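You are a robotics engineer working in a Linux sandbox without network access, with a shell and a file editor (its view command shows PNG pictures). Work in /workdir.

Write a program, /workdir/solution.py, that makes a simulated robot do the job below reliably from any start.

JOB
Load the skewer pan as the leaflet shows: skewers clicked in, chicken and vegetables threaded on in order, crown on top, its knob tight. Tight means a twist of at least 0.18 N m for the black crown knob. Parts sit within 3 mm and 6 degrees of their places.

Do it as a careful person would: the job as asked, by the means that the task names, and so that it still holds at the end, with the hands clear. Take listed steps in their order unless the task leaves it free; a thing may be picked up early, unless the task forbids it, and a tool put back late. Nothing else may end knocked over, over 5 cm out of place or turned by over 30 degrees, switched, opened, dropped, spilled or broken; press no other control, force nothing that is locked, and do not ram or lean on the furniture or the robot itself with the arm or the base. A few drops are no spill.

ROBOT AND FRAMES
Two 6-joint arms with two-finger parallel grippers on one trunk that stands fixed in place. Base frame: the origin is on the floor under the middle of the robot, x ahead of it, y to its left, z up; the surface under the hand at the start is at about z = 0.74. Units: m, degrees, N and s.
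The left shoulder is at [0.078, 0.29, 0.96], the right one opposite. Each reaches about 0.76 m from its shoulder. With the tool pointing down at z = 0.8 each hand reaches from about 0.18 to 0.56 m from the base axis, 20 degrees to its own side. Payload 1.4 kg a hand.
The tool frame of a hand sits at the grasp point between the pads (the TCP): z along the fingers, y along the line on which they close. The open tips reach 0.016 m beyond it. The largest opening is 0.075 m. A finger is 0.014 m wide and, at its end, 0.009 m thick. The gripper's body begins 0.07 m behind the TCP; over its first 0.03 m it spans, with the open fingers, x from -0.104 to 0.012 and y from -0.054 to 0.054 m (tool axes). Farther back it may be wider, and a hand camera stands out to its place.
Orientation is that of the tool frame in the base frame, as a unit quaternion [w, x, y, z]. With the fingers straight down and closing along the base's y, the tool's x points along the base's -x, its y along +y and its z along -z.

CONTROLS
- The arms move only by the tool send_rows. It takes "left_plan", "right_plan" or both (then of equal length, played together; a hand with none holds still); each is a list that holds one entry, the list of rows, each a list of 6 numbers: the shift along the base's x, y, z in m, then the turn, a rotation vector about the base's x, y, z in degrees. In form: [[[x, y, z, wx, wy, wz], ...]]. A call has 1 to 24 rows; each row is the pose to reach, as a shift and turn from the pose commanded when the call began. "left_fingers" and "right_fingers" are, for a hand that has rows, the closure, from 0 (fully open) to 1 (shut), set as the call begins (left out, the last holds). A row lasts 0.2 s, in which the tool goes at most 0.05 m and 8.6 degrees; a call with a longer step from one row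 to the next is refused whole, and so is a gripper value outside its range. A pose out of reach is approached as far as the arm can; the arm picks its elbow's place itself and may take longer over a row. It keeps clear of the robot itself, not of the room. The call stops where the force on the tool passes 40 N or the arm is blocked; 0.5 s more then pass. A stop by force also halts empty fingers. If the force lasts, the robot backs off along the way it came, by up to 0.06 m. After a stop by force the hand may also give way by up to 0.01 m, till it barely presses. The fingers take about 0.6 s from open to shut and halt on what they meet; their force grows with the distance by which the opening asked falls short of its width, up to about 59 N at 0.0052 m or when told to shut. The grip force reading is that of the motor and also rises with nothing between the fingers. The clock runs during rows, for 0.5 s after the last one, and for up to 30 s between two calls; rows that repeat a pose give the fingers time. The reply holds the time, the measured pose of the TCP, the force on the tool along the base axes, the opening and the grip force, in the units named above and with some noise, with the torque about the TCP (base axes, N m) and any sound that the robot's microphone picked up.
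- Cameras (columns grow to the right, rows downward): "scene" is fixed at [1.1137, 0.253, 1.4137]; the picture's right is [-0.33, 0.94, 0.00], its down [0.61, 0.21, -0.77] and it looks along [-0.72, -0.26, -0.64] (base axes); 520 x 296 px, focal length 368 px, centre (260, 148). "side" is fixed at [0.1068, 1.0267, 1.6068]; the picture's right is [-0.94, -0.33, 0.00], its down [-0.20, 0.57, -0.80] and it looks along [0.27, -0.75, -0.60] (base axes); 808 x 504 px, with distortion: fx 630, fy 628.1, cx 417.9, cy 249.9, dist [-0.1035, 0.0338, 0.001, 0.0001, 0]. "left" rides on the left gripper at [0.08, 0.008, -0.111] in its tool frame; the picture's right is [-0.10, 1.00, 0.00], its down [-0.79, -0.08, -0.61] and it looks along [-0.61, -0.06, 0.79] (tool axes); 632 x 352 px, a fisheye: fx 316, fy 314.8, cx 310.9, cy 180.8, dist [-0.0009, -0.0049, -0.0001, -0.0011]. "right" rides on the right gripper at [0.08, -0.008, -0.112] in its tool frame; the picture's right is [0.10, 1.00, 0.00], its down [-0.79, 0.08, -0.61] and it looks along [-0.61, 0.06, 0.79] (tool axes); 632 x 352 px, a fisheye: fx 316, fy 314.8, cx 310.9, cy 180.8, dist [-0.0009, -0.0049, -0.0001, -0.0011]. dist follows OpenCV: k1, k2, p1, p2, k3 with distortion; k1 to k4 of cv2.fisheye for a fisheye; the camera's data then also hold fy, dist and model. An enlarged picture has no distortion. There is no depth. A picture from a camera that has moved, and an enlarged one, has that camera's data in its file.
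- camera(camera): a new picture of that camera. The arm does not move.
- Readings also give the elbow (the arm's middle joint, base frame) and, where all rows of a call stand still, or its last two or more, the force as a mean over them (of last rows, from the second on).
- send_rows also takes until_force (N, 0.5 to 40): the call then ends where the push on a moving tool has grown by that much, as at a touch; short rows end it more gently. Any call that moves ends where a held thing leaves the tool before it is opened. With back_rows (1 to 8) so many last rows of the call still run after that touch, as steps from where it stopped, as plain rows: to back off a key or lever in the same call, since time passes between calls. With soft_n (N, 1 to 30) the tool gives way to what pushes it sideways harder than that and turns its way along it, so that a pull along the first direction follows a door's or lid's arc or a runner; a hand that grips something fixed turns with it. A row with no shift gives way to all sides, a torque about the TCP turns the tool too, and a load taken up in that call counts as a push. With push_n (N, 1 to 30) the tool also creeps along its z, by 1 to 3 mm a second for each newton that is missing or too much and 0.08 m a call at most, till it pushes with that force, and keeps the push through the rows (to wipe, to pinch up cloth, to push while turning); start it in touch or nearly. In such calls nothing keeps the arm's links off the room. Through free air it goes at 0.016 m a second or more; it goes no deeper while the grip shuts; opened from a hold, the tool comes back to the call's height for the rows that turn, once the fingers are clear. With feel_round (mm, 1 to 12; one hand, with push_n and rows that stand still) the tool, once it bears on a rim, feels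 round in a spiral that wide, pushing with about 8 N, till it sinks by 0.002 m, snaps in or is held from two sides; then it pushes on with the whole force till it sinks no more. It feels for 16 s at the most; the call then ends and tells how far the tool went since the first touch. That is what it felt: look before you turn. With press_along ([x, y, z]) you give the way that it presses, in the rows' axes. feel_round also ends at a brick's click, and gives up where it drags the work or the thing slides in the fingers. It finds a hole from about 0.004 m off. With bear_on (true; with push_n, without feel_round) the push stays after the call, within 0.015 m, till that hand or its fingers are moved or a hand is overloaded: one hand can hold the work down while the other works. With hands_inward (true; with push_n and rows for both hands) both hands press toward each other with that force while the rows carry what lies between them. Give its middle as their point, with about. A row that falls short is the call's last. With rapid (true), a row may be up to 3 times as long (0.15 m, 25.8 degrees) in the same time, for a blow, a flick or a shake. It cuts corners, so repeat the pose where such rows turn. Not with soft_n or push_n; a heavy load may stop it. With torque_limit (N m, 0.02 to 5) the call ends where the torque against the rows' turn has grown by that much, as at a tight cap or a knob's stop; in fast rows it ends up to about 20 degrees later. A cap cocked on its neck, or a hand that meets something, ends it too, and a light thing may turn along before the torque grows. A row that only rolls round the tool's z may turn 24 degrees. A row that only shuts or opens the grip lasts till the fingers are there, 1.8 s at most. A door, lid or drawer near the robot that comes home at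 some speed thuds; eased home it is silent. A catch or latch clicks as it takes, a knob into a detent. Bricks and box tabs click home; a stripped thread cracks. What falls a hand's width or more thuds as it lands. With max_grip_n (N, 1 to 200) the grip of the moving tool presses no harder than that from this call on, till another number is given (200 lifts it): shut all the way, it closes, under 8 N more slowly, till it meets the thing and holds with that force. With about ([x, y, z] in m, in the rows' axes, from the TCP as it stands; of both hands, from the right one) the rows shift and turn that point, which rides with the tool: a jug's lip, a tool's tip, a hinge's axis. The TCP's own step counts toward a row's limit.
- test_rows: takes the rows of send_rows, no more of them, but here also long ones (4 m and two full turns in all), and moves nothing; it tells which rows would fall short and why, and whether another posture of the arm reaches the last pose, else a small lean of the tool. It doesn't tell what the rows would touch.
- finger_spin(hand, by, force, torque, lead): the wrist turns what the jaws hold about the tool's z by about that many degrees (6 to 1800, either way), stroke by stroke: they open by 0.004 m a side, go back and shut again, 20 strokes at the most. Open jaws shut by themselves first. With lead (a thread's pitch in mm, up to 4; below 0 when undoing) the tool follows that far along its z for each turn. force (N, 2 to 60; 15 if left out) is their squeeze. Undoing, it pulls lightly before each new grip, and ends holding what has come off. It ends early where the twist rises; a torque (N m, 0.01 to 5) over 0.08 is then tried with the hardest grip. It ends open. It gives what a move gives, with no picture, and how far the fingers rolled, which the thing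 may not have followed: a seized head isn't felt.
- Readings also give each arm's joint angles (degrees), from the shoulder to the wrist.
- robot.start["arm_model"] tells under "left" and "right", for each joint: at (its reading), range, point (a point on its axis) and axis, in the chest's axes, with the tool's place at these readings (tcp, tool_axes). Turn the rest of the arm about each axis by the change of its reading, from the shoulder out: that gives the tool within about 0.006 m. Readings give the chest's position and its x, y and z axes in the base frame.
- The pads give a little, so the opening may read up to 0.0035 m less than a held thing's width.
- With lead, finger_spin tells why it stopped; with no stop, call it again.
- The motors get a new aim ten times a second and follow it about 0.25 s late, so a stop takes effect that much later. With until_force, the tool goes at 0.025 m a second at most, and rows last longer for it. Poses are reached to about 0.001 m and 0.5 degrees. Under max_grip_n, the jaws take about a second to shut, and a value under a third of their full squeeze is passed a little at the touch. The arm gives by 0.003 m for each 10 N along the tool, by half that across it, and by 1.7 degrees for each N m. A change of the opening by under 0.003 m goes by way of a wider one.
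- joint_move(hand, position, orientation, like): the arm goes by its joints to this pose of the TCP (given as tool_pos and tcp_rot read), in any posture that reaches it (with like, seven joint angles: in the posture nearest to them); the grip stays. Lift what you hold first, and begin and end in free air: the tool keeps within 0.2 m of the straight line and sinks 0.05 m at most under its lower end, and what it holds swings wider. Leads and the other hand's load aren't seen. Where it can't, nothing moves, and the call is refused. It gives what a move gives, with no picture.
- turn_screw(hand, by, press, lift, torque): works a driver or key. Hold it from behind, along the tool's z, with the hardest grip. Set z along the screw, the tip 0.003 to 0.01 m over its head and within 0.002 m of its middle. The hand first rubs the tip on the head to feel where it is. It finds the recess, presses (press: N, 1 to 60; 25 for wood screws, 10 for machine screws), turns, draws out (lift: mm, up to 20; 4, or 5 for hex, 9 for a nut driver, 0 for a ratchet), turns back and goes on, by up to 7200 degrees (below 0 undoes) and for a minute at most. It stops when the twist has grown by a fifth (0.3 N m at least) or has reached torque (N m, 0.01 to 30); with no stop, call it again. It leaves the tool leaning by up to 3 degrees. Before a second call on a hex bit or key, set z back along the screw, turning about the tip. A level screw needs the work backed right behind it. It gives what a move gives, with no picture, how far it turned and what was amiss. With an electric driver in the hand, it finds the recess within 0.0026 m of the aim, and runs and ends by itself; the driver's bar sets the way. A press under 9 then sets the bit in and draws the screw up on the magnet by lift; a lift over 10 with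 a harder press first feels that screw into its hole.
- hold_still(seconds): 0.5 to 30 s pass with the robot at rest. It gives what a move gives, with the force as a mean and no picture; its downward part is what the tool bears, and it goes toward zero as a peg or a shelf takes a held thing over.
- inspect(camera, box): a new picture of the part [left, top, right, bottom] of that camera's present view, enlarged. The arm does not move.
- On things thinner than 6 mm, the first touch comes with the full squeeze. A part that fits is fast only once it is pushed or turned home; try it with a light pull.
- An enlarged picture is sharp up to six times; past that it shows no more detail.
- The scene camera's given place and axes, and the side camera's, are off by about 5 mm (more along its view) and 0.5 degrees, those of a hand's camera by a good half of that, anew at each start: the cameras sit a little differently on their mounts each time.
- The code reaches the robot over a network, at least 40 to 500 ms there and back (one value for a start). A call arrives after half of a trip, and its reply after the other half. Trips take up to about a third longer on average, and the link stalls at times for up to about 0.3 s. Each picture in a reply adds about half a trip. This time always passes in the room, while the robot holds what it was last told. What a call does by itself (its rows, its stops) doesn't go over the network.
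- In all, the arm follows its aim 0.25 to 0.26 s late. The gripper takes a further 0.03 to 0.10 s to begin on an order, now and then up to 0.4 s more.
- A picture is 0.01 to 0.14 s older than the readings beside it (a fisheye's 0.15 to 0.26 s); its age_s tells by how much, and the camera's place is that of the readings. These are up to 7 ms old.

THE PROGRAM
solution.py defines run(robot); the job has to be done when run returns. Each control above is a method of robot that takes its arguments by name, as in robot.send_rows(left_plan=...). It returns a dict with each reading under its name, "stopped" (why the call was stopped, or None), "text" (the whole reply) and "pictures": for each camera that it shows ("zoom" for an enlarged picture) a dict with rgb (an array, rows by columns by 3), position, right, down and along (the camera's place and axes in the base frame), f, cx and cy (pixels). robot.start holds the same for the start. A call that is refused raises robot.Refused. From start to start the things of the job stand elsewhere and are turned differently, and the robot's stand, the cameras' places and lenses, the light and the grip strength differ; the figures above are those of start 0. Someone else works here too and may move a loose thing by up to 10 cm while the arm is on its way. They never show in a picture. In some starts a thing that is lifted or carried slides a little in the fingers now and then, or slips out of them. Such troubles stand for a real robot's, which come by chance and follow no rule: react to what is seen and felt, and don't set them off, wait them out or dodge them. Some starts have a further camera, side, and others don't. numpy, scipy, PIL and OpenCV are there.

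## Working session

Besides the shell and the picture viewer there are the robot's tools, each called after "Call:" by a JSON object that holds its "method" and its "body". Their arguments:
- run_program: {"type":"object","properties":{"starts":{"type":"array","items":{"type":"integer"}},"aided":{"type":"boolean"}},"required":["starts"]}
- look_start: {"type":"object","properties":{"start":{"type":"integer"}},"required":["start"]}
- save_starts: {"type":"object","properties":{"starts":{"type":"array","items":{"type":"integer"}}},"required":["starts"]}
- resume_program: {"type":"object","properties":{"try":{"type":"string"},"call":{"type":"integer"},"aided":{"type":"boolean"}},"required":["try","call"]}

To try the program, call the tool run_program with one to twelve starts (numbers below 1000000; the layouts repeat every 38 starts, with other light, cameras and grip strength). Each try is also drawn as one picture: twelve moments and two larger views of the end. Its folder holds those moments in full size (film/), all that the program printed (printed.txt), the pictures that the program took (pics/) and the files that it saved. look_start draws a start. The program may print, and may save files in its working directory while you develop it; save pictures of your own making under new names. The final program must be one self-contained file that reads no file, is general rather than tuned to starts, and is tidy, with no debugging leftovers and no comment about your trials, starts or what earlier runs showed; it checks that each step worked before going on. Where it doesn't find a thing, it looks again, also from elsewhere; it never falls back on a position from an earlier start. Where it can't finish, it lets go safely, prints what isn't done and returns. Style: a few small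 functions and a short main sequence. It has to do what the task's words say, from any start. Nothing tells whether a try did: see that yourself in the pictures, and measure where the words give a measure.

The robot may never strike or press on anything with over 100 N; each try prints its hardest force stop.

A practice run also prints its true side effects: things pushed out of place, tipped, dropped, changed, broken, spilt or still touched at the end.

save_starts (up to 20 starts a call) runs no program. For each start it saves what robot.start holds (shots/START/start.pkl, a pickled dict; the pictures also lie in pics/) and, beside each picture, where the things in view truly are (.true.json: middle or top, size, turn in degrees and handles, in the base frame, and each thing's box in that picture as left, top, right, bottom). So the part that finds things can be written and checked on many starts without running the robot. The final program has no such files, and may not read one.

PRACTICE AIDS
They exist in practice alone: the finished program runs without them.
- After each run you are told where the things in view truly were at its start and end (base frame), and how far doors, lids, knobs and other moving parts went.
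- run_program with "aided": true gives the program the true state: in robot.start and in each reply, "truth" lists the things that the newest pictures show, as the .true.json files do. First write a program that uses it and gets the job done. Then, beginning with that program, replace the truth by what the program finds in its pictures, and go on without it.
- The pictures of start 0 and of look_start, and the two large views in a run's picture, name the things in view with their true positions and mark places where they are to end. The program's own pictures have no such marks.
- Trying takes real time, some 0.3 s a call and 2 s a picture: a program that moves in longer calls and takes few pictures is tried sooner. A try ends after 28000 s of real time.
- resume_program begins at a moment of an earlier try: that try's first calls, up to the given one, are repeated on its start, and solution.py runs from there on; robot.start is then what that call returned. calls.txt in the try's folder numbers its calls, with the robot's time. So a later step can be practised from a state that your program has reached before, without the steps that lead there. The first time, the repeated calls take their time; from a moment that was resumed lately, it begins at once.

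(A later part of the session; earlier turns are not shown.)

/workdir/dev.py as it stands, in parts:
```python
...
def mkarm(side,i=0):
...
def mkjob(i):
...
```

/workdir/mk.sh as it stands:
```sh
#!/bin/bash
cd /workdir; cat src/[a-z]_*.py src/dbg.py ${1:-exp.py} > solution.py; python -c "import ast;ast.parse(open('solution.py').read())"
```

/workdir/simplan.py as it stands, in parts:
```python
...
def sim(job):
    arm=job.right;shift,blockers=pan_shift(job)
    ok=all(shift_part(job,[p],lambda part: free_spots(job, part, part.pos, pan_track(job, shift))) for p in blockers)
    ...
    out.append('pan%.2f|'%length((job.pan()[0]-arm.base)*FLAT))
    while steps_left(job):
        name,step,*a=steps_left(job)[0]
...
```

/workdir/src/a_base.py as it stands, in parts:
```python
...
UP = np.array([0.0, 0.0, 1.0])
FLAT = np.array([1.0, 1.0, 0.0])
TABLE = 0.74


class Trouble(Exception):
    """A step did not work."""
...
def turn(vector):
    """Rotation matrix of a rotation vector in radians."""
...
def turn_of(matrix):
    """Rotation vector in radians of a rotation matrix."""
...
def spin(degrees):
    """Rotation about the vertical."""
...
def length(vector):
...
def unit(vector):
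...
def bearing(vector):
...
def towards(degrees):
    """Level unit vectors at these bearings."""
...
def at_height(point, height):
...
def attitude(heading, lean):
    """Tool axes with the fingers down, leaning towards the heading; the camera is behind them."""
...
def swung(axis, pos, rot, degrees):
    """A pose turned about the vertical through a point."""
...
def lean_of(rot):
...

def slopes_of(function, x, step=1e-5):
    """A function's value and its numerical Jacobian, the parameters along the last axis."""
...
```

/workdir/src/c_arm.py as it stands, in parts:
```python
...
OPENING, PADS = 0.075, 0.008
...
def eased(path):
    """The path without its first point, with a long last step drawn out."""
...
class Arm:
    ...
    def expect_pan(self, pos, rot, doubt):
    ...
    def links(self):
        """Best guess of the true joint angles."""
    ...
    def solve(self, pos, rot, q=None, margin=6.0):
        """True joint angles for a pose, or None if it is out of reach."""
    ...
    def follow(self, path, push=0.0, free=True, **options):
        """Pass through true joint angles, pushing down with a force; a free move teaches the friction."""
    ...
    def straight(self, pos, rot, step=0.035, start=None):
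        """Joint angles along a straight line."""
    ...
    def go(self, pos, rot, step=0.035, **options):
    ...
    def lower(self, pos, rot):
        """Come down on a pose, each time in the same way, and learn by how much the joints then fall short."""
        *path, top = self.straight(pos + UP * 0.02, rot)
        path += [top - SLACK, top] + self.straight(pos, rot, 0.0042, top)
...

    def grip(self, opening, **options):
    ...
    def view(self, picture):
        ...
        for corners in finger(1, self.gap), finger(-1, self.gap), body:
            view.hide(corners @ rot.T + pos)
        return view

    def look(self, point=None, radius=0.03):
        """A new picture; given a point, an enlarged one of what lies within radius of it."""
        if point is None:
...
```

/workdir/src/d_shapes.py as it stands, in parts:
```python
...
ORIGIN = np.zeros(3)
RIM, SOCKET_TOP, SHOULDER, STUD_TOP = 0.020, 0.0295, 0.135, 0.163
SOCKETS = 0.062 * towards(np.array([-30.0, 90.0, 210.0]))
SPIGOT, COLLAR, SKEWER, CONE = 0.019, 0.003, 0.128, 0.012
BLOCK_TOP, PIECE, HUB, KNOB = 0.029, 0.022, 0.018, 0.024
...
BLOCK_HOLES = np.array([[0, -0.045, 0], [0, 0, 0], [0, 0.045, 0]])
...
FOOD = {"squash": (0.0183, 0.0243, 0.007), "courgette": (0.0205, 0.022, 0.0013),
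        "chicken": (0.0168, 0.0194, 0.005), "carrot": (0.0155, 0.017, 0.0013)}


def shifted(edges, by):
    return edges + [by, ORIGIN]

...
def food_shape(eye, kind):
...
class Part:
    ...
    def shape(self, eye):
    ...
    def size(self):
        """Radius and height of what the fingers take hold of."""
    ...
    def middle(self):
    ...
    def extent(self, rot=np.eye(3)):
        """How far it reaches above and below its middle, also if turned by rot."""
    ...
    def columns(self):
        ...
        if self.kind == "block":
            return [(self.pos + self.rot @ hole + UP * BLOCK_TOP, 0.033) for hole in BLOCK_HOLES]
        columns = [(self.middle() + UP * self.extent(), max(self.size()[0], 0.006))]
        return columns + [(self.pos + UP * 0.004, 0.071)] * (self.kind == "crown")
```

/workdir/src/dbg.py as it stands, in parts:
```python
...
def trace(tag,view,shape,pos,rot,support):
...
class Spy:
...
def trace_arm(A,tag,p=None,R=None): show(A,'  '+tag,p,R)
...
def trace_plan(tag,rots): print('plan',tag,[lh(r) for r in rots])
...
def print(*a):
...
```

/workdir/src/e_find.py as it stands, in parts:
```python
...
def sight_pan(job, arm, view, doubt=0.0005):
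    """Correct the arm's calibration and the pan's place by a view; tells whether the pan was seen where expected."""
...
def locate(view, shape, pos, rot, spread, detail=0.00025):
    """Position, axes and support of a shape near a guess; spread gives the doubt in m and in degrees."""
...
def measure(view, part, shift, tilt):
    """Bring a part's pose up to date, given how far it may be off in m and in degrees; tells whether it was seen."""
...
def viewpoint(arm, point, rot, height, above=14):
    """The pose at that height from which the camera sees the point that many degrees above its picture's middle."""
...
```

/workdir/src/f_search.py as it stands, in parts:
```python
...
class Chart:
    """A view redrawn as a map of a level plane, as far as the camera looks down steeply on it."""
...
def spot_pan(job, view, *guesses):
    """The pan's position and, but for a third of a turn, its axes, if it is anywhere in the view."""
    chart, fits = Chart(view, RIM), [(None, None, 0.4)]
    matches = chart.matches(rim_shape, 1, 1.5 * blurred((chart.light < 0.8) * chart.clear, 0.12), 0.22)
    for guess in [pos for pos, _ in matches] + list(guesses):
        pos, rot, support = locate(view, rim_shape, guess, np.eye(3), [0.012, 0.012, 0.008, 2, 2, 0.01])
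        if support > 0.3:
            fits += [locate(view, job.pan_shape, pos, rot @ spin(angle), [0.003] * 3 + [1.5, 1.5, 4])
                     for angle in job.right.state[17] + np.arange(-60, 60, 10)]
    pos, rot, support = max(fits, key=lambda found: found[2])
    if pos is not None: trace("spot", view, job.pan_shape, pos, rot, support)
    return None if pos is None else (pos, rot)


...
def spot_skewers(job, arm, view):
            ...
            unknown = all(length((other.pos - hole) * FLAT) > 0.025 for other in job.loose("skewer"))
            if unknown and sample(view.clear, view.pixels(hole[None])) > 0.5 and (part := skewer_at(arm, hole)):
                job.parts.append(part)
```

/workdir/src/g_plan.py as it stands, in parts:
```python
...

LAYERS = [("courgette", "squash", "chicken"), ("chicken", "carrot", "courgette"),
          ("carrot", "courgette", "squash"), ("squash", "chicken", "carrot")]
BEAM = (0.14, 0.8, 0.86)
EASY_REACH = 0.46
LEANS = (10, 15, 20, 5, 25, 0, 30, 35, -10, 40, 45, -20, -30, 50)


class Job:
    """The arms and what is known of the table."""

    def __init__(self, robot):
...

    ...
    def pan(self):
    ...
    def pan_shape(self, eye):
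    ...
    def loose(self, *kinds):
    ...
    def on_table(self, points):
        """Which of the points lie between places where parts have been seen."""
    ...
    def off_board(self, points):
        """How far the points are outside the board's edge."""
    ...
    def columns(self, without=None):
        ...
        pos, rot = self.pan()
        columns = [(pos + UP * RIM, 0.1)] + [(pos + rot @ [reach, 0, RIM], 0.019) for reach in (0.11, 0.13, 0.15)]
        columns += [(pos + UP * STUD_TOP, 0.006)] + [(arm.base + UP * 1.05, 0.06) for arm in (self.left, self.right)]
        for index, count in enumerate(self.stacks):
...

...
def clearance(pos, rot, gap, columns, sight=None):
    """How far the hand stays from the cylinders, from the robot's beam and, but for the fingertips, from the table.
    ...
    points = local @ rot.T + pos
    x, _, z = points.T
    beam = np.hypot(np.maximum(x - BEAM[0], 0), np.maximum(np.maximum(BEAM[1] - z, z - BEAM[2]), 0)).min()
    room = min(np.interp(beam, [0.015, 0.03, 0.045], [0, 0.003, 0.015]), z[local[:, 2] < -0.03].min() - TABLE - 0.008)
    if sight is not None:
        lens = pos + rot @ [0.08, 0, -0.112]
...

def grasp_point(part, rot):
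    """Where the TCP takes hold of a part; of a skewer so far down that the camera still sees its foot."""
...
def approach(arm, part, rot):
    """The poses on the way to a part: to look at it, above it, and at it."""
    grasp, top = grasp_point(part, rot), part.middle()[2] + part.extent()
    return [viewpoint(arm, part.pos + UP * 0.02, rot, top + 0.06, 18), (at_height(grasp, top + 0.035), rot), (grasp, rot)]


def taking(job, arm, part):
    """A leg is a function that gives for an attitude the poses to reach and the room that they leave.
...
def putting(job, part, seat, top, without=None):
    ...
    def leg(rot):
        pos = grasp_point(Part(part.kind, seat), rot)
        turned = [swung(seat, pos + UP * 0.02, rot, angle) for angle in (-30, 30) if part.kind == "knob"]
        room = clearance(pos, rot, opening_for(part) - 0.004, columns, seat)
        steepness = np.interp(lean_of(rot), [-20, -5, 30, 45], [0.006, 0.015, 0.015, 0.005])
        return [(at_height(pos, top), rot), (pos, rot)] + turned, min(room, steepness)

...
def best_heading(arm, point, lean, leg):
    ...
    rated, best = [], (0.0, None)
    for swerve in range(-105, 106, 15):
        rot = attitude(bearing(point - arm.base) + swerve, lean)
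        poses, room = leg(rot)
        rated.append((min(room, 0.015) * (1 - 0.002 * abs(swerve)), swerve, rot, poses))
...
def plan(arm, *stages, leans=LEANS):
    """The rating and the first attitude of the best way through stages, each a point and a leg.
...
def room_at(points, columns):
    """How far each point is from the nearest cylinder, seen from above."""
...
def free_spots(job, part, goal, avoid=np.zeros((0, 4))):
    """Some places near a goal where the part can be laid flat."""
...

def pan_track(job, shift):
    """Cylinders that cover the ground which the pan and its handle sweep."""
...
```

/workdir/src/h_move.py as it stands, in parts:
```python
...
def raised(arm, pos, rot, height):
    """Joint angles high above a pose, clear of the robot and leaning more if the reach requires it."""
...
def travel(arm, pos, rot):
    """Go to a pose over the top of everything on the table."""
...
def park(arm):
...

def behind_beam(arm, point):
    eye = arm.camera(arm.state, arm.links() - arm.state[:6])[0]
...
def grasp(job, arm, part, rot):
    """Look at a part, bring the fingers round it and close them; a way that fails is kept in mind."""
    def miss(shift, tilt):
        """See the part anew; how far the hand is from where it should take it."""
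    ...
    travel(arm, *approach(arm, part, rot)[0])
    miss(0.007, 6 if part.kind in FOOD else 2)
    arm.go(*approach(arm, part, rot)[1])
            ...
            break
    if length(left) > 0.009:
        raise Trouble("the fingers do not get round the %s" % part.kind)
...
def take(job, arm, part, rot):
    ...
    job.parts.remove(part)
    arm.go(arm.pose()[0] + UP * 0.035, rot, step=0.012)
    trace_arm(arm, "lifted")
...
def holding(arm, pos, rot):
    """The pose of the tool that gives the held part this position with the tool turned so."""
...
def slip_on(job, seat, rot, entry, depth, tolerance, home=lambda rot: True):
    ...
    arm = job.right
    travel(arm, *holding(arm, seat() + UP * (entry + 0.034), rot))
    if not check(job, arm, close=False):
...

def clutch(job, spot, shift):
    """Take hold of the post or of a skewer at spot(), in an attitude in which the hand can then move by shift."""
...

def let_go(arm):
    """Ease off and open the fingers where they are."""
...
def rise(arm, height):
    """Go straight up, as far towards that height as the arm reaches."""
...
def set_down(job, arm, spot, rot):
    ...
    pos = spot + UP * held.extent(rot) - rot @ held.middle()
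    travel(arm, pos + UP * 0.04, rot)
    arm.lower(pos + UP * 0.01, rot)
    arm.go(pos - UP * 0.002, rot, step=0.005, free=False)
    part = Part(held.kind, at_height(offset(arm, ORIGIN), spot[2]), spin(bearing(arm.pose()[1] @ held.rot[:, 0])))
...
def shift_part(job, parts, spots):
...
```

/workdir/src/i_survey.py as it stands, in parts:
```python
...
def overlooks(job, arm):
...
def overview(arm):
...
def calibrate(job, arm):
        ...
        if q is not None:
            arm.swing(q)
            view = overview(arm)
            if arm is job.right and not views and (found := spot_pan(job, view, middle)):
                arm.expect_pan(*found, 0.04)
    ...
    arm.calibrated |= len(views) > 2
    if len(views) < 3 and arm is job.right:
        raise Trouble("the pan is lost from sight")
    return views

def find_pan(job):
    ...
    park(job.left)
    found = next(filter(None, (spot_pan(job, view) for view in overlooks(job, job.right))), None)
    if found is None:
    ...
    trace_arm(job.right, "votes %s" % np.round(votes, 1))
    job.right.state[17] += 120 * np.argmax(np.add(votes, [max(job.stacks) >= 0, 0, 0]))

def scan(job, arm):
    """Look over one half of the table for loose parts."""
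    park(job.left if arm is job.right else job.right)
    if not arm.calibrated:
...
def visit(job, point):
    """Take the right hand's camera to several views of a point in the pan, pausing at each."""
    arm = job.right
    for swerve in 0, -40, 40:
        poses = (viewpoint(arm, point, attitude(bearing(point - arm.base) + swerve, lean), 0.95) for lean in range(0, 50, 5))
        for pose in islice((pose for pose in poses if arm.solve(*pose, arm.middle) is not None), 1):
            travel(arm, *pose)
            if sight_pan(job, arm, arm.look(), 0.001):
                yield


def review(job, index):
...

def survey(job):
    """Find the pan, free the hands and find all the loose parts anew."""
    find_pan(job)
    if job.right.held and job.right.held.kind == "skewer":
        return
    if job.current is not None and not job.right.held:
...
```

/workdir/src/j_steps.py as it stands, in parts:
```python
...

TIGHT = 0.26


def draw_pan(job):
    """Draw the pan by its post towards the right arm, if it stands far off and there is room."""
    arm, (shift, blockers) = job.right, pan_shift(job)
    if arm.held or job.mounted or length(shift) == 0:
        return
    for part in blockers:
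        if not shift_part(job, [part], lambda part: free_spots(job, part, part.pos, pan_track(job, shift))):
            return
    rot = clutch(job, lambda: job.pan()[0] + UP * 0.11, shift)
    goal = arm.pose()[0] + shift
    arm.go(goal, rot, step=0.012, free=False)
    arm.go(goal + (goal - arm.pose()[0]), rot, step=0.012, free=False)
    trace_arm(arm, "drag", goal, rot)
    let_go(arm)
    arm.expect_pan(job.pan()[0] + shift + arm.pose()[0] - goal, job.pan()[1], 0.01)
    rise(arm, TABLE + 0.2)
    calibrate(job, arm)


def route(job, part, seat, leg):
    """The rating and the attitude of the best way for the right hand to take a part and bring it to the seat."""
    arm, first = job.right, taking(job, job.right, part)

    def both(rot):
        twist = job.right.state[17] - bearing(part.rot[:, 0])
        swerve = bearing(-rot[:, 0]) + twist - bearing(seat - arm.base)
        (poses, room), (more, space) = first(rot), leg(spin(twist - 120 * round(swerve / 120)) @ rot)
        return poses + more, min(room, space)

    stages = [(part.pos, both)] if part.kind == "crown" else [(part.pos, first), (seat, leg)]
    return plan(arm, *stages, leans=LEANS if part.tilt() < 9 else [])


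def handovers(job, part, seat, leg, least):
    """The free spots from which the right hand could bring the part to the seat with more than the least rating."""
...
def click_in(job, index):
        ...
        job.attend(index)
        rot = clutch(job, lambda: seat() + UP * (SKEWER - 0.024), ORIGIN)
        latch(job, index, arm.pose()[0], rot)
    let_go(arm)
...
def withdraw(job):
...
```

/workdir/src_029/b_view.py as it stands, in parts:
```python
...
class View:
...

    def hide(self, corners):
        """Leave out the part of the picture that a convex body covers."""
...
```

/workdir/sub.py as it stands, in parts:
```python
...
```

View /workdir/pics/m.png

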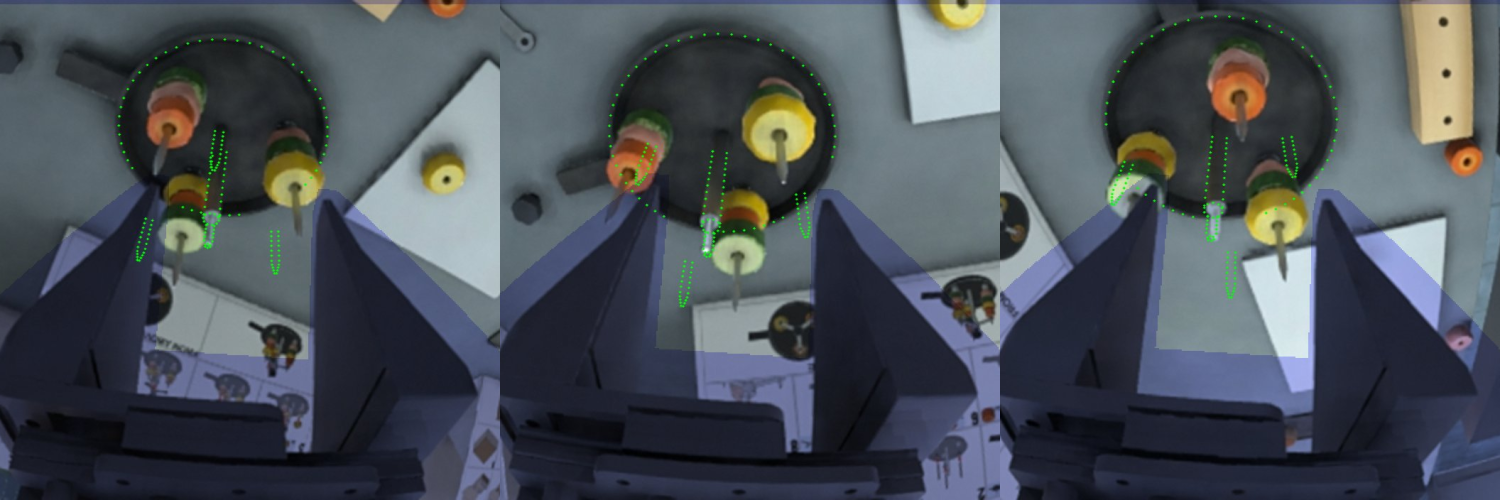

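```bash
cd /workdir && cat > e5.py <<'EOF'
from sub import *
# geometry
sub('a_','TABLE = 0.74\n','TABLE = 0.74\n# Front face, underside and top of the beam that carries the arms.\nBEAM = (0.14, 0.8, 0.86)\n')
sub('g_','BEAM = (0.14, 0.8, 0.86)\n','')
sub('a_','def slopes_of','''def way_out(rot):
    """The step of unit height by which a hand leaves its work: up, or backwards if it leans in under the beam."""
    return rot[:, 2] / rot[2, 2] if lean_of(rot) < 0 else UP


def slopes_of''')
sub('c_','self.straight(pos + UP * 0.02, rot)','self.straight(pos + way_out(rot) * 0.02, rot)')
sub('c_','''            view.hide(corners @ rot.T + pos)
''','''            view.hide(corners @ rot.T + pos)
        for height in BEAM[1:]:
            if view.pos[2] > height:
                view.clear *= view.point(np.indices(view.clear.shape[::-1]).T, height)[..., 0] > BEAM[0] + 0.005
''')
sub('b_','    def hide(self','''    def shows(self, point):
        return sample(self.clear, self.pixels(point[None]))[0] > 0.5

    def hide(self''')
sub('f_','sample(view.clear, view.pixels(hole[None])) > 0.5','view.shows(hole)')
# spotting the pan
sub('f_','''    chart, fits = Chart(view, RIM), [(None, None, 0.4)]
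''','''    def shape(eye):
        tops = [(socket + UP * (SOCKET_TOP + COLLAR + PIECE * (count - 1)), LAYERS[count - 1][index])
                for index, (socket, count) in enumerate(zip(SOCKETS, job.stacks)) if count > 0]
        return np.vstack([job.pan_shape(eye)] + [shifted(food_shape(eye - seat, kind), seat) for seat, kind in tops])

    chart, fits = Chart(view, RIM), [(None, None, 0.4)]
''')
sub('f_','''        if support > 0.3:
            fits += [locate(view, job.pan_shape, pos,''','''        if support > 0.25:
            fits += [locate(view, shape, pos,''')
sub('f_','trace("spot", view, job.pan_shape,','trace("spot", view, shape,')
cut('g_','LAYERS = ','EASY_REACH','')
sub('d_','''"carrot": (0.0155, 0.017, 0.0013)}
''','''"carrot": (0.0155, 0.017, 0.0013)}
# The leaflet's layers from the bottom up, for the sockets in their order.
LAYERS = [("courgette", "squash", "chicken"), ("chicken", "carrot", "courgette"),
          ("carrot", "courgette", "squash"), ("squash", "chicken", "carrot")]
''')
# planning
sub('g_','EASY_REACH = 0.46','EASY_REACH = 0.51')
sub('g_','-20, -30, 50)','-20, -30, 50, -40)')
sub('g_','''        columns = [(pos + UP * RIM, 0.1)] + [(pos + rot @ [reach, 0, RIM], 0.019) for reach in (0.11, 0.13, 0.15)]
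''','''        columns = [(pos + rot @ [reach, 0, RIM], radius) for reach, radius in PAN_DISCS]
''')
sub('d_','SPIGOT, COLLAR,','PAN_DISCS = [(0, 0.1), (0.11, 0.019), (0.13, 0.019), (0.15, 0.019)]\nSPIGOT, COLLAR,')
sub('g_','''    x, _, z = points.T
    beam = np.hypot(np.maximum(x - BEAM[0], 0), np.maximum(np.maximum(BEAM[1] - z, z - BEAM[2]), 0)).min()
    room = min(np.interp(beam, [0.015, 0.03, 0.045], [0, 0.003, 0.015]), z[local[:, 2] < -0.03].min() - TABLE - 0.008)
''','''    x, _, z = np.vstack([points, GUARD @ rot.T + pos]).T
    beam = np.hypot(np.maximum(x - BEAM[0], 0), np.maximum(np.maximum(BEAM[1] - z, z - BEAM[2]), 0)).min()
    room = min(np.interp(beam, [0.014, 0.024, 0.04], [0, 0.003, 0.015]), points[local[:, 2] < -0.03, 2].min() - TABLE - 0.008)
''')
sub('g_','''

class Job:''','''# The edges of the box round the hand that the robot keeps away from its own body, in the tool frame.
GUARD = np.mgrid[0.021:1, -0.06:0.06:2j, -0.1:0.016:12j].reshape(3, -1).T


class Job:''')
sub('g_','''    return [viewpoint(arm, part.pos + UP * 0.02, rot, top + 0.06, 18), (at_height(grasp, top + 0.035), rot), (grasp, rot)]
''','''    above = grasp + way_out(rot) * (top + 0.035 - grasp[2])
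    return [viewpoint(arm, part.pos + UP * 0.02, rot, top + 0.06, 18), (above, rot), (grasp, rot)]
''')
sub('g_','''        turned = [swung(seat, pos + UP * 0.02, rot, angle) for angle in (-30, 30) if part.kind == "knob"]
''','''        poses = [(at_height(pos, top), rot), (pos, rot)]
        poses += [swung(seat, *pose, angle) for pose in poses for angle in (-30, 35) if part.kind == "knob"]
''')
sub('g_','return [(at_height(pos, top), rot), (pos, rot)] + turned, min(room, steepness)','return poses, min(room, steepness)')
sub('g_','''    for swerve in range(-105, 106, 15):
        rot = attitude(bearing(point - arm.base) + swerve, lean)
''','''    for swerve in np.arange(-105, 120, 15) - bearing(point - arm.base) % 15:
        rot = attitude(bearing(point - arm.base) + swerve, lean)
''')
cut('g_','def pan_track','','''def pan_track(job, shift, twist):
    """Cylinders that cover the ground which the pan and its handle sweep, in the order of the move."""
    pos, rot = job.pan()
    return np.array([[*(pos + shift * share + spin(twist * share) @ rot[:, 0] * reach), radius]
                     for share in np.linspace(0.2, 1, 7) for reach, radius in PAN_DISCS])


def remoteness(job, shift, twist):
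    """How far beyond easy reach the pan would be after a move; a socket behind the post makes it worse."""
    out = (job.pan()[0] + shift - job.right.base) * FLAT
    aside = (job.right.state[17] + twist + bearing(SOCKETS[0]) - bearing(out) + 60) % 120 - 60
    return max(length(out) + 0.07 * (1 - abs(aside) / 60) - EASY_REACH, 0)


def pan_move(job):
    """The best shift and twist that bring the pan within easy reach, and the small parts that lie in its way."""
    pos, small = job.pan()[0], job.loose("knob", *FOOD)
    fixed = np.array([[*top, radius] for part in job.loose("block", "crown") for top, radius in part.columns()]).reshape(-1, 4)
    options = [(remoteness(job, ORIGIN, 0) - 0.015, 0, ORIGIN, 0, [])]
    ways = towards(bearing(job.right.base - pos) + np.arange(-75, 76, 7.5))
    shifts = (np.arange(0, 0.22, 0.01)[:, None, None] * ways).reshape(-1, 3)
    for shift, twist in product(shifts[job.on_table(pos + shifts + 0.05 * unit(shifts))], range(-45, 46, 15)):
        cost = remoteness(job, shift, twist) + 0.05 * length(shift) + 0.0002 * abs(twist)
        if cost < min(options)[0]:
            track = pan_track(job, shift, twist)
            if (np.minimum(room_at(track, fixed), job.off_board(track[:, :3])) - track[:, 3]).min() > 0.008:
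                blockers = [part for part in small
                            if min(room_at(part.pos, track), room_at(part.pos, track[-4:]) - 0.015) < part.size()[0] + 0.012]
                options.append((cost + 0.012 * len(blockers), len(options), shift, twist, blockers))
    return min(options)[2:]
''')
# moving
cut('h_','def behind_beam','def grasp','''def carry(job, arm, pos, rot):
    """Bring the held part to a pose, low over the table for as far as that way is clear."""
    (start, axes), path, radius = arm.pose(), [arm.links()], max(radius for _, radius in arm.held.columns())
    foot = start + axes @ arm.held.middle() - UP * arm.held.extent(axes)
    way, swing, lift = (pos - start) * FLAT, turn_of(rot @ axes.T), UP * (TABLE + 0.055 - foot[2])
    columns = job.columns() + [0, 0, 0, 0.02]
    count = int(max(length(way) / 0.035, np.degrees(length(swing)) / 6.5)) + 1
    for share in np.arange(1, count + 1) / count if abs(lift[2]) < 0.03 and arm.held.kind != "skewer" else []:
        pose = start + way * share + lift, turn(swing * share) @ axes
        room = room_at(foot + way * share, columns[columns[:, 2] > TABLE + 0.043]) - radius
        if min(room, clearance(*pose, arm.gap, columns)) < 0.01 or (q := arm.solve(*pose, path[-1])) is None:
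            break
        path.append(q)
    if len(path) > 1:
        arm.follow(eased(path))
    if len(path) > count:
        arm.go(pos, rot)
    else:
        travel(arm, pos, rot)


''')
cut('h_','    def miss(shift','    park(job.left if','''    def miss(shift, tilt, least=0.35):
        """See the part anew, unless the beam hides it; how far the hand is from where it should take it."""
        view = arm.look(part.pos + UP * 0.018, 0.07 if part.kind == "crown" else 0.045 + shift)
        hidden = lean_of(rot) < 0 and not view.shows(part.pos + UP * 0.018)
        if not hidden and not (measure(view, part, shift, tilt) and part.support > least):
            raise Trouble("the %s is not where it was" % part.kind)
        trace_arm(arm, "grasp", grasp_point(part, rot), rot)
        return arm.pose()[0] - grasp_point(part, rot)

''')
cut('h_','    miss(0.007, 6','    if length(left) > 0.009','''    miss(0.007, 6 if part.kind in FOOD else 2, 0.45)
    arm.go(*approach(arm, part, rot)[1])
    for _ in range(3):
        arm.lower(grasp_point(part, rot) + way_out(rot) * 0.01, rot)
        left = miss(0.003, 2)
        if length(left - way_out(rot) * left[2]) < 0.0025:
            break
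    for deeper in 0.001, 0.005:
        arm.go(grasp_point(part, rot) - way_out(rot) * deeper, rot, step=0.005, free=False)
        if (left := miss(0.002, 2))[2] < 0.003:
            break
''')
sub('h_','arm.go(arm.pose()[0] + UP * 0.035, rot, step=0.012)','arm.go(arm.pose()[0] + (UP if part.kind == "skewer" else way_out(rot)) * 0.035, rot, step=0.012)')
sub('h_','travel(arm, *holding(arm, seat() + UP * (entry + 0.034), rot))','carry(job, arm, *holding(arm, seat() + UP * (entry + 0.034), rot))')
sub('h_','''    travel(arm, pos + UP * 0.04, rot)
    arm.lower(pos + UP * 0.01, rot)
''','''    carry(job, arm, pos + UP * 0.04, rot)
    arm.lower(pos + way_out(rot) * 0.01, rot)
''')
cut('h_','def clutch','def let_go','''def clutch(job, spot, shift=ORIGIN, twist=0):
    """Take hold of the post or of a skewer at spot(), so that the hand can then make this shift and twist.

    Returns the attitude of the tool, or None if there is no way.
    """
    def leg(rot):
        first = spot() - PADS * rot[:, 2], rot
        last = swung(spot() + shift, first[0] + shift, rot, twist)
        room = min(clearance(*first, 0.036, others), clearance(*last, 0.036, others[others[:, 2] > 0]))
        return [(pos + UP * height, axes) for pos, axes in (first, last) for height in (0, 0.07)], room

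    arm, columns = job.right, job.columns()
    others = columns[(length(columns[:, :2] - spot()[:2]) > 0.005) | (columns[:, 3] > 0.01)]
    rot = plan(arm, (spot(), leg))[1]
    if rot is not None:
        trace_plan("clutch %s %d" % (shift * 1000, twist), [rot])
        park(job.left)
        arm.opening = 0.036
        travel(arm, *leg(rot)[0][1])
        if not sight_pan(job, arm, arm.look(), 0.002):
            raise Trouble("the pan is not where it was")
        arm.go(*leg(rot)[0][0], step=0.015)
        arm.grip(0, max_grip_n=200)
        if arm.gap < 0.002:
            raise Trouble("the fingers have closed on nothing")
    return rot


'''.replace('others[others[:, 2] > 0]','others'))
# survey
sub('i_','''    if len(views) < 3 and arm is job.right:
        raise Trouble("the pan is lost from sight")
''','')
cut('i_','    found = next(filter(None, (spot_pan','    votes =','''    arm = job.right
    views = calibrate(job, arm) if arm.calibrated else []
    if len(views) < 3 and (found := next(filter(None, (spot_pan(job, view) for view in overlooks(job, arm))), None)):
        arm.expect_pan(*found, 0.04)
        views = calibrate(job, arm)
    if len(views) < 3:
        raise Trouble("the pan is not found")
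    pos, rot = job.pan()
''')
sub('i_','''    job.right.state[17] += 120''','''    arm.state[17] += 120''')
sub('i_','''            arm.swing(q)
            view = overview(arm)
''','''            arm.swing(*[raised(arm, *arm.pose(), 1.0)] * (arm.pose()[0][2] < 0.99), q)
            view = overview(arm)
''')
# steps
cut('j_','def draw_pan','def route','''def draw_pan(job):
    """Draw and turn the pan by its post, so that the right arm reaches all sockets well, as far as there is room."""
    arm, (shift, twist, blockers) = job.right, pan_move(job)
    if length(shift) + abs(twist) == 0:
        return
    track = pan_track(job, shift, twist) + [0, 0, 0, 0.01]
    if not all(shift_part(job, [part], lambda part: free_spots(job, part, part.pos, track)) for part in blockers):
        return
    if (rot := clutch(job, lambda: job.pan()[0] + UP * 0.11, shift, twist)) is None:
        return
    goal, rot = swung(job.pan()[0] + shift, arm.pose()[0] + shift, rot, twist)
    arm.go(goal, rot, step=0.012, free=False, push=-RELIEF)
    trace_arm(arm, "drag", goal, rot)
    arm.go(goal + (goal - arm.pose()[0]) * FLAT, rot, step=0.012, free=False, push=-RELIEF)
    trace_arm(arm, "drag", goal, rot)
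    let_go(arm)
    arm.expect_pan(job.pan()[0] + shift + arm.pose()[0] - goal, spin(twist) @ job.pan()[1], 0.01)
    rise(arm, TABLE + 0.2)
    trace_arm(arm, "expected %s %.1f" % (job.pan()[0] * 1000, arm.state[17]))
    find_pan(job)
    trace_arm(arm, "found %s %.1f" % (job.pan()[0] * 1000, arm.state[17]))


def make_room(job):
    """Move away the parts near the pan that could not be taken well once it is loaded."""
    loaded, pos = copy(job), job.pan()[0]
    loaded.stacks = [len(LAYERS)] * 3
    for part in job.loose("knob", *FOOD):
        ratings = (plan(arm, (part.pos, taking(loaded, arm, part)))[0] for arm in (job.right, job.left))
        if length((part.pos - pos) * FLAT) < 0.2 and all(rating < 0.005 for rating in ratings):
            shift_part(job, [part], lambda part: free_spots(job, part, part.pos, np.array([[*pos, 0.15]])))


''')
sub('j_','TIGHT = 0.26\n','TIGHT = 0.26\n# How much of the pan\'s weight the hand takes while it draws the pan, in N.\nRELIEF = 6.0\n')
sub('j_','''        rot = clutch(job, lambda: seat() + UP * (SKEWER - 0.024), ORIGIN)
''','''        if (rot := clutch(job, lambda: seat() + UP * (SKEWER - 0.024))) is None:
            raise Trouble("the loose skewer is out of reach")
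''')
sub('j_','''    survey(job)
    draw_pan(job)
''','''    survey(job)
    if not job.right.held and not job.mounted:
        draw_pan(job)
        make_room(job)
''')
EOF
python e5.py && python - <<'EOF'
s=open('/workdir/simplan.py').read()
a=s.index("    arm=job.right;shift");b=s.index("    while steps_left")
s=s[:a]+'''    arm=job.right;shift,twist,blockers=pan_move(job);track=pan_track(job,shift,twist)+[0,0,0,.01]
    ok=all(shift_part(job,[p],lambda part: free_spots(job, part, part.pos, track)) for p in blockers)
    if ok: arm.state[15:]+=[*shift[:2],twist]
    out.append('pan%.2f s%d t%d rem%d|'%(length((job.pan()[0]-arm.base)*FLAT),length(shift)*1000,twist,remoteness(job,ORIGIN,0)*1000));make_room(job);out.append('|')
'''+s[b:]
open('/workdir/simplan.py','w').write(s)
EOF
cat > exp.py <<'EOF'
def run(robot):
    global RELIEF
    robot=Spy(robot);job=Job(robot);R=job.right
    find_pan(job);job.places=[[0,-1],[1,-1],[1,1],[0,1]]
    for RELIEF,mv in (4,(ORIGIN,45,[])),(6,(ORIGIN,-45,[])),(8,(np.array([.03,0,0]),45,[])):
        globals()['pan_move']=lambda job:mv
        print('relief',RELIEF);draw_pan(job)
    park(R)
EOF
./mk.sh; (timeout 550 python simplan.py 033_start17 033_start21 033_start20 033_start18 > o1.txt 2>&1 &  timeout 550 python simplan.py 033_start22 033_start23 025_start24 033_start2 > o2.txt 2>&1; wait); cat o1.txt o2.txt
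```

```text
033_start17 151s  kno25>20 pan0.51 s10 t-45 rem11| | ske40, ske35, ske10, squ35, chi35, cou10, car35, cou30, Lchi10>10 chi20, cou30, squ30, car45>40 car20, Lchi40>35 chi35, Lcar35>25 car35, Lsqu10>10 squ20, cro25, kno30,
033_start21 242s  pan0.57 s40 t-45 rem61| | ske40, ske50, ske20, Lsqu10>10 squ50, chi45, cou20, car45, Lcou10>10 cou45, Lchi10>15 chi25, Lcou45>40 cou50, Lsqu45>40 squ50, car20, Lchi10>10 chi45, car45, no squash is found within reach
033_start20 63s  pan0.39 s0 t0 rem0| | ske10, ske10, ske10, squ30, Lchi10>10 chi20, cou25, Lcar15>10 car25, cou10, Lchi-20>-10 chi25, Lcou-20>-20 cou10, Lsqu10>10 squ10, Lcar10>25 car25, Lchi-30>-10 chi10, no carrot is found within reach
033_start22 162s  pan0.48 s70 t0 rem10| | ske35, ske10, ske10, squ35, Lchi10>10 chi15, cou10, Lcar30>25 car25, Lcou10>10 cou15, Lchi45>40 chi15, Lcou0>5 cou25, Lsqu20>20 squ15, Lcar10>10 car15, Lchi10>15 chi25, Lcar0>5 car15, squ15>-10 squ20, cro15, kno30,
033_start23 193s  pan0.48 s100 t-15 rem0| | ske35, ske15, ske10, Lsqu10>10 squ25, Lchi30>25 chi20, cou15, car25, Lcou20>15 cou20, Lchi10>10 chi15, Lcou20>20 cou25, Lsqu10>10 squ20, Lcar10>10 car15, Lchi15>15 chi25, Lcar10>10 car20, Lsqu10>10 squ15, cro15, kno20,
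025_start24 59s  pan0.40 s0 t0 rem0| | ske10, ske10, ske10, squ30, cou30, Lchi-20>-10 chi10, car15, chi45>35 chi10, Lcou10>15 cou10, Lcou25>25 cou15, car15, squ25, Lchi-30>-30 chi15, squ30, car-20>-20 car10, cro-20>-20 cro10, kno10,
033_start2 125s  pan0.41 s0 t0 rem0| | ske0, ske10, ske10, squ25, Lchi10>10 chi10, Lcou10>10 cou30, car15, Lcou10>10 cou10, Lchi-20>-20 chi20, Lcou-30>-30 cou15, squ20, car35, Lchi10>10 chi15, Lcar10>10 car10, Lsqu10>10 squ20, cro-20>-20 cro20, kno10,
```

Call:
{"method": "run_program", "body": {"starts": [20], "aided": true}}

```text
start 20: the program crashed; ended at 11 s after 4 calls; force stops 0; side effects: none; picture: runs/035_start20/film.png
truly, at the start (base frame, m): skewer pan middle [0.413, -0.183, 0.821], turned -90.0 degrees; squash round middle [0.328, 0.062, 0.761], turned -108.0 degrees; chicken chunk middle [0.223, 0.375, 0.751], turned 93.0 degrees; courgette round middle [0.228, 0.126, 0.761], turned -118.0 degrees; carrot round middle [0.57, 0.378, 0.751], turned 81.0 degrees; courgette round middle [0.312, -0.012, 0.751], turned -3.0 degrees; chicken chunk middle [0.173, 0.255, 0.751], turned -84.0 degrees; courgette round middle [0.498, 0.05, 0.751], turned 80.0 degrees; squash round middle [0.322, 0.222, 0.761], turned 18.0 degrees; carrot round middle [0.194, -0.061, 0.751], turned -75.0 degrees; chicken chunk middle [0.248, 0.308, 0.761], turned 28.0 degrees; carrot round middle [0.377, 0.325, 0.757], turned 9.0 degrees; squash round middle [0.523, 0.286, 0.751], turned 19.0 degrees; three-armed crown middle [0.214, -0.327, 0.749], turned 173.0 degrees; steel skewer middle [0.225, -0.12, 0.823], turned -93.0 degrees; steel skewer middle [0.223, -0.164, 0.823], turned -93.0 degrees
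truly, at the end (base frame, m): skewer pan middle [0.413, -0.183, 0.821], turned -90.0 degrees; squash round middle [0.328, 0.062, 0.761], turned -108.0 degrees; chicken chunk middle [0.223, 0.375, 0.751], turned 93.0 degrees; courgette round middle [0.228, 0.126, 0.761], turned -118.0 degrees; carrot round middle [0.57, 0.378, 0.751], turned 81.0 degrees; courgette round middle [0.312, -0.012, 0.751], turned -3.0 degrees; chicken chunk middle [0.173, 0.255, 0.751], turned -84.0 degrees; courgette round middle [0.498, 0.05, 0.751], turned 80.0 degrees; squash round middle [0.322, 0.222, 0.761], turned 18.0 degrees; carrot round middle [0.194, -0.061, 0.751], turned -75.0 degrees; chicken chunk middle [0.248, 0.308, 0.761], turned 28.0 degrees; carrot round middle [0.377, 0.325, 0.757], turned 9.0 degrees; squash round middle [0.523, 0.286, 0.751], turned 19.0 degrees; three-armed crown middle [0.214, -0.327, 0.749], turned 173.0 degrees; steel skewer middle [0.225, -0.12, 0.823], turned -93.0 degrees; steel skewer middle [0.223, -0.164, 0.823], turned -93.0 degrees
Traceback (most recent call last):
  File "solution.py", line 1842, in run
    find_pan(job);job.places=[[0,-1],[1,-1],[1,1],[0,1]]
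    ~~~~~~~~^^^^^
  File "solution.py", line 1377, in find_pan
    views = calibrate(job, arm)
  File "solution.py", line 1360, in calibrate
    arm.swing(*[raised(arm, *arm.pose(), 1.0)] * (arm.pose()[0][2] < 0.99), q)
               ~~~~~~~~~~~~~~~~~~~~~~~~~~~~~~~~^~~~~~~~~~~~~~~~~~~~~~~~~~~
TypeError: can't multiply sequence by non-int of type 'numpy.bool'
```

```bash
cd /workdir && grep -v "^  \[\|peaks" runs/035_start20/log.txt | cut -c1-160
```

```text
(no output)
```

```bash
cd /workdir && cat > e6.py <<'EOF'
from sub import *
sub('i_','''            arm.swing(*[raised(arm, *arm.pose(), 1.0)] * (arm.pose()[0][2] < 0.99), q)
''','''            arm.swing(raised(arm, *arm.pose(), 0.99), q)
''')
sub('d_','''            return [(self.pos + self.rot @ hole + UP * BLOCK_TOP, 0.033) for hole in BLOCK_HOLES]
''','''            return [(self.pos + self.rot @ [x, y, BLOCK_TOP], 0.018) for x in (-0.013, 0.013) for y in np.linspace(-0.053, 0.053, 5)]
''')
EOF
python e6.py; ./mk.sh; cat > t1.py <<'EOF'
from dev import *
A=mkarm('left');print(A.limits, mkarm('left').base)
for lean in 40,45,50:
    row=[]
    for lim in 0,10,20,28,34,45:
        A.limits[0,2]=lim;q=A.middle
        for r in np.arange(.5,.8,.002):
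            n=A.solve(A.base+[r,0,.757],attitude(0,lean),q,margin=0)
            if n is None: break
            q=n
        row.append('%d:%.3f'%(lim,r))
    print(lean,*row)
o=[]
for i in range(38):
    j=mkjob(i)
    for p in j.loose(*FOOD):
        r=min(length((p.pos-a.base)*FLAT) for a in (j.left,j.right))
        if r>.66: o.append('%d:%.3f'%(i,r))
        if p.pos[0]<.185: o.append('%d:x%.3f'%(i,p.pos[0]))
print(*o)
EOF
python t1.py
```

```text
[[-148.00  -88.00   28.00  -88.00    2.00 -118.00]
 [ 173.00  118.00  175.00   88.00  178.00  118.00]] [0.06 0.30 0.00]
40 0:0.658 10:0.658 20:0.658 28:0.654 34:0.650 45:0.638
45 0:0.676 10:0.676 20:0.676 28:0.672 34:0.668 45:0.658
50 0:0.692 10:0.692 20:0.692 28:0.688 34:0.684 45:0.674
2:x0.175 4:x0.179 9:0.668 9:0.668 10:0.667 15:x0.140 18:0.661 20:x0.173 21:0.719 21:0.668 21:0.666 24:x0.154 24:x0.179 25:0.700 25:0.682 31:0.668
```

Call:
{"method": "run_program", "body": {"starts": [20], "aided": true}}

```text
start 20: the program crashed; ended at 119 s after 48 calls; force stops 0; side effects: none; picture: runs/036_start20/film.png
truly, at the start (base frame, m): skewer pan middle [0.413, -0.183, 0.821], turned -90.0 degrees; squash round middle [0.328, 0.062, 0.761], turned -108.0 degrees; chicken chunk middle [0.223, 0.375, 0.751], turned 93.0 degrees; courgette round middle [0.228, 0.126, 0.761], turned -118.0 degrees; carrot round middle [0.57, 0.378, 0.751], turned 81.0 degrees; courgette round middle [0.312, -0.012, 0.751], turned -3.0 degrees; chicken chunk middle [0.173, 0.255, 0.751], turned -84.0 degrees; courgette round middle [0.498, 0.05, 0.751], turned 80.0 degrees; squash round middle [0.322, 0.222, 0.761], turned 18.0 degrees; carrot round middle [0.194, -0.061, 0.751], turned -75.0 degrees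; chicken chunk middle [0.248, 0.308, 0.761], turned 28.0 degrees; carrot round middle [0.377, 0.325, 0.757], turned 9.0 degrees; squash round middle [0.523, 0.286, 0.751], turned 19.0 degrees; three-armed crown middle [0.214, -0.327, 0.749], turned 173.0 degrees; steel skewer middle [0.225, -0.12, 0.823], turned -93.0 degrees; steel skewer middle [0.223, -0.164, 0.823], turned -93.0 degrees
truly, at the end (base frame, m): skewer pan middle [0.356, -0.218, 0.821], turned -90.0 degrees; squash round middle [0.328, 0.062, 0.761], turned -108.0 degrees; chicken chunk middle [0.223, 0.375, 0.751], turned 93.0 degrees; courgette round middle [0.228, 0.126, 0.761], turned -118.0 degrees; carrot round middle [0.57, 0.378, 0.751], turned 81.0 degrees; courgette round middle [0.312, -0.012, 0.751], turned -3.0 degrees; chicken chunk middle [0.173, 0.255, 0.751], turned -84.0 degrees; courgette round middle [0.498, 0.05, 0.751], turned 80.0 degrees; squash round middle [0.322, 0.222, 0.761], turned 18.0 degrees; carrot round middle [0.194, -0.061, 0.751], turned -75.0 degrees; chicken chunk middle [0.248, 0.308, 0.761], turned 28.0 degrees; carrot round middle [0.377, 0.325, 0.757], turned 9.0 degrees; squash round middle [0.523, 0.286, 0.751], turned 19.0 degrees; three-armed crown middle [0.214, -0.327, 0.749], turned 173.0 degrees; steel skewer middle [0.225, -0.12, 0.823], turned -93.0 degrees; steel skewer middle [0.223, -0.164, 0.823], turned -93.0 degrees
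Traceback (most recent call last):
  File "solution.py", line 1845, in run
    print('relief',RELIEF);draw_pan(job)
                           ~~~~~~~~^^^^^
  File "solution.py", line 1472, in draw_pan
    if (rot := clutch(job, lambda: job.pan()[0] + UP * 0.11, shift, twist)) is None:
               ~~~~~~^^^^^^^^^^^^^^^^^^^^^^^^^^^^^^^^^^^^^^^^^^^^^^^^^^^^^
  File "solution.py", line 1267, in clutch
    raise Trouble("the pan is not where it was")
<run_path>.Trouble: the pan is not where it was
```

```bash
cd /workdir && grep -v "^  \[\|peaks" runs/036_start20/log.txt | cut -c1-160
```

```text
  votes [0.3 0.0 2.3] t 34.0 p [ 296.3 -195.4  998.3] F [6.6, 0.4, 5.2] gap 0.0747 []
relief 4
plan clutch [0.0 0.0 0.0] 45 [(10, 30)]
  drag t 46.5 err [ 0.8  0.5 -0.0] [ 0.4 -0.1 -2.0] F [1.5, 0.9, 0.9] gap 0.0119 []
  drag t 47.8 err [1.0 0.2 0.6] [ 0.3 -0.2 -1.4] F [10.3, 3.2, -3.8] gap 0.0119 []
  expected [ 411.4 -148.0  740.0] -45.2 t 52.8 p [ 409.1 -150.2  938.4] F [0.2, -1.0, -4.1] gap 0.0341 []
  votes [2.6 0.2 0.1] t 74.2 p [ 273.9 -201.2 1000.3] F [6.6, -0.2, 4.6] gap 0.0341 []
  found [ 413.5 -147.8  740.0] -89.2 t 74.2 p [ 273.9 -201.2 1000.3] F [6.6, -0.2, 4.6] gap 0.0341 []
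relief 6
plan clutch [0.0 0.0 0.0] -45 [(10, 30)]
  drag t 87.7 err [1.3 0.5 1.3] [-0.1 -0.5  1.8] F [9.0, 5.5, 0.8] gap 0.0119 []
  drag t 89.0 err [0.8 0.4 0.8] [-0.1 -0.5  1.7] F [9.7, 6.5, 0.2] gap 0.0119 []
  expected [ 405.0 -153.2  740.0] -134.1 t 93.8 p [ 398.3 -155.7  940.5] F [-0.3, 0.4, -3.8] gap 0.0336 []
  votes [2.5 0.3 0.1] t 113.7 p [ 264.4 -207.8 1001.3] F [5.5, 0.0, 4.4] gap 0.0336 []
  found [ 412.7 -147.3  740.0] -88.9 t 113.7 p [ 264.4 -207.8 1001.3] F [5.5, 0.0, 4.4] gap 0.0336 []
relief 8
plan clutch [30.0  0.0  0.0] 45 [(10, 30)]
```

```bash
cd /workdir && cat > e7.py <<'EOF'
from sub import *
sub('j_','''    goal, rot = swung(job.pan()[0] + shift, arm.pose()[0] + shift, rot, twist)
''','''    pos = arm.pose()[0] + UP * 0.004
    arm.go(pos, rot, free=False, push=-RELIEF)
    trace_arm(arm, "relief", pos, rot)
    goal, rot = swung(job.pan()[0] + shift, pos + shift, rot, twist)
''')
EOF
python e7.py; cat > exp.py <<'EOF'
def run(robot):
    global RELIEF
    robot=Spy(robot);job=Job(robot);R=job.right
    find_pan(job);job.places=[[0,-1],[1,-1],[1,1],[0,1]]
    for RELIEF,mv in (3,(ORIGIN,45,[])),(6,(ORIGIN,45,[])),(9,(ORIGIN,-45,[])),(6,(np.array([.03,0,0]),45,[])):
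        globals()['pan_move']=lambda job:mv
        print('relief',RELIEF)
        try: draw_pan(job)
        except Trouble as t: print(t);withdraw(job);find_pan(job)
    park(R)
EOF
./mk.sh
```

```text
(no output)
```

Call:
{"method": "run_program", "body": {"starts": [9], "aided": true}}

```text
start 9: the program ran to its end; ended at 224 s after 102 calls; force stops 0; side effects: none; picture: runs/037_start9/film.png
truly, at the start (base frame, m): skewer pan middle [0.589, -0.215, 0.821], turned -84.0 degrees; squash round middle [0.395, -0.001, 0.761], turned -90.0 degrees; chicken chunk middle [0.328, 0.274, 0.751], turned 86.0 degrees; courgette round middle [0.392, 0.085, 0.761], turned -32.0 degrees; carrot round middle [0.346, -0.093, 0.751], turned 104.0 degrees; courgette round middle [0.409, 0.321, 0.751], turned -111.0 degrees; chicken chunk middle [0.447, 0.207, 0.761], turned 72.0 degrees; courgette round middle [0.664, 0.016, 0.751], turned -174.0 degrees; squash round middle [0.474, -0.026, 0.761], turned 23.0 degrees; carrot round middle [0.498, 0.306, 0.751], turned -117.0 degrees; chicken chunk middle [0.716, 0.173, 0.751], turned 62.0 degrees; carrot round middle [0.667, 0.261, 0.751], turned -122.0 degrees; squash round middle [0.482, 0.062, 0.761], turned 116.0 degrees; three-armed crown middle [0.367, -0.375, 0.749], turned -4.0 degrees; steel skewer middle [0.406, -0.159, 0.823], turned -101.0 degrees; steel skewer middle [0.398, -0.203, 0.823], turned -101.0 degrees
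truly, at the end (base frame, m): skewer pan middle [0.596, -0.209, 0.821], turned -100.0 degrees; squash round middle [0.395, -0.001, 0.761], turned -90.0 degrees; chicken chunk middle [0.328, 0.274, 0.751], turned 86.0 degrees; courgette round middle [0.392, 0.085, 0.761], turned -32.0 degrees; carrot round middle [0.346, -0.093, 0.751], turned 104.0 degrees; courgette round middle [0.409, 0.321, 0.751], turned -111.0 degrees; chicken chunk middle [0.447, 0.207, 0.761], turned 72.0 degrees; courgette round middle [0.664, 0.016, 0.751], turned -174.0 degrees; squash round middle [0.474, -0.026, 0.761], turned 23.0 degrees; carrot round middle [0.498, 0.306, 0.751], turned -117.0 degrees; chicken chunk middle [0.716, 0.173, 0.751], turned 62.0 degrees; carrot round middle [0.667, 0.261, 0.751], turned -122.0 degrees; squash round middle [0.482, 0.062, 0.761], turned 116.0 degrees; three-armed crown middle [0.367, -0.375, 0.749], turned -4.0 degrees; steel skewer middle [0.406, -0.159, 0.823], turned -101.0 degrees; steel skewer middle [0.398, -0.203, 0.823], turned -101.0 degrees
```

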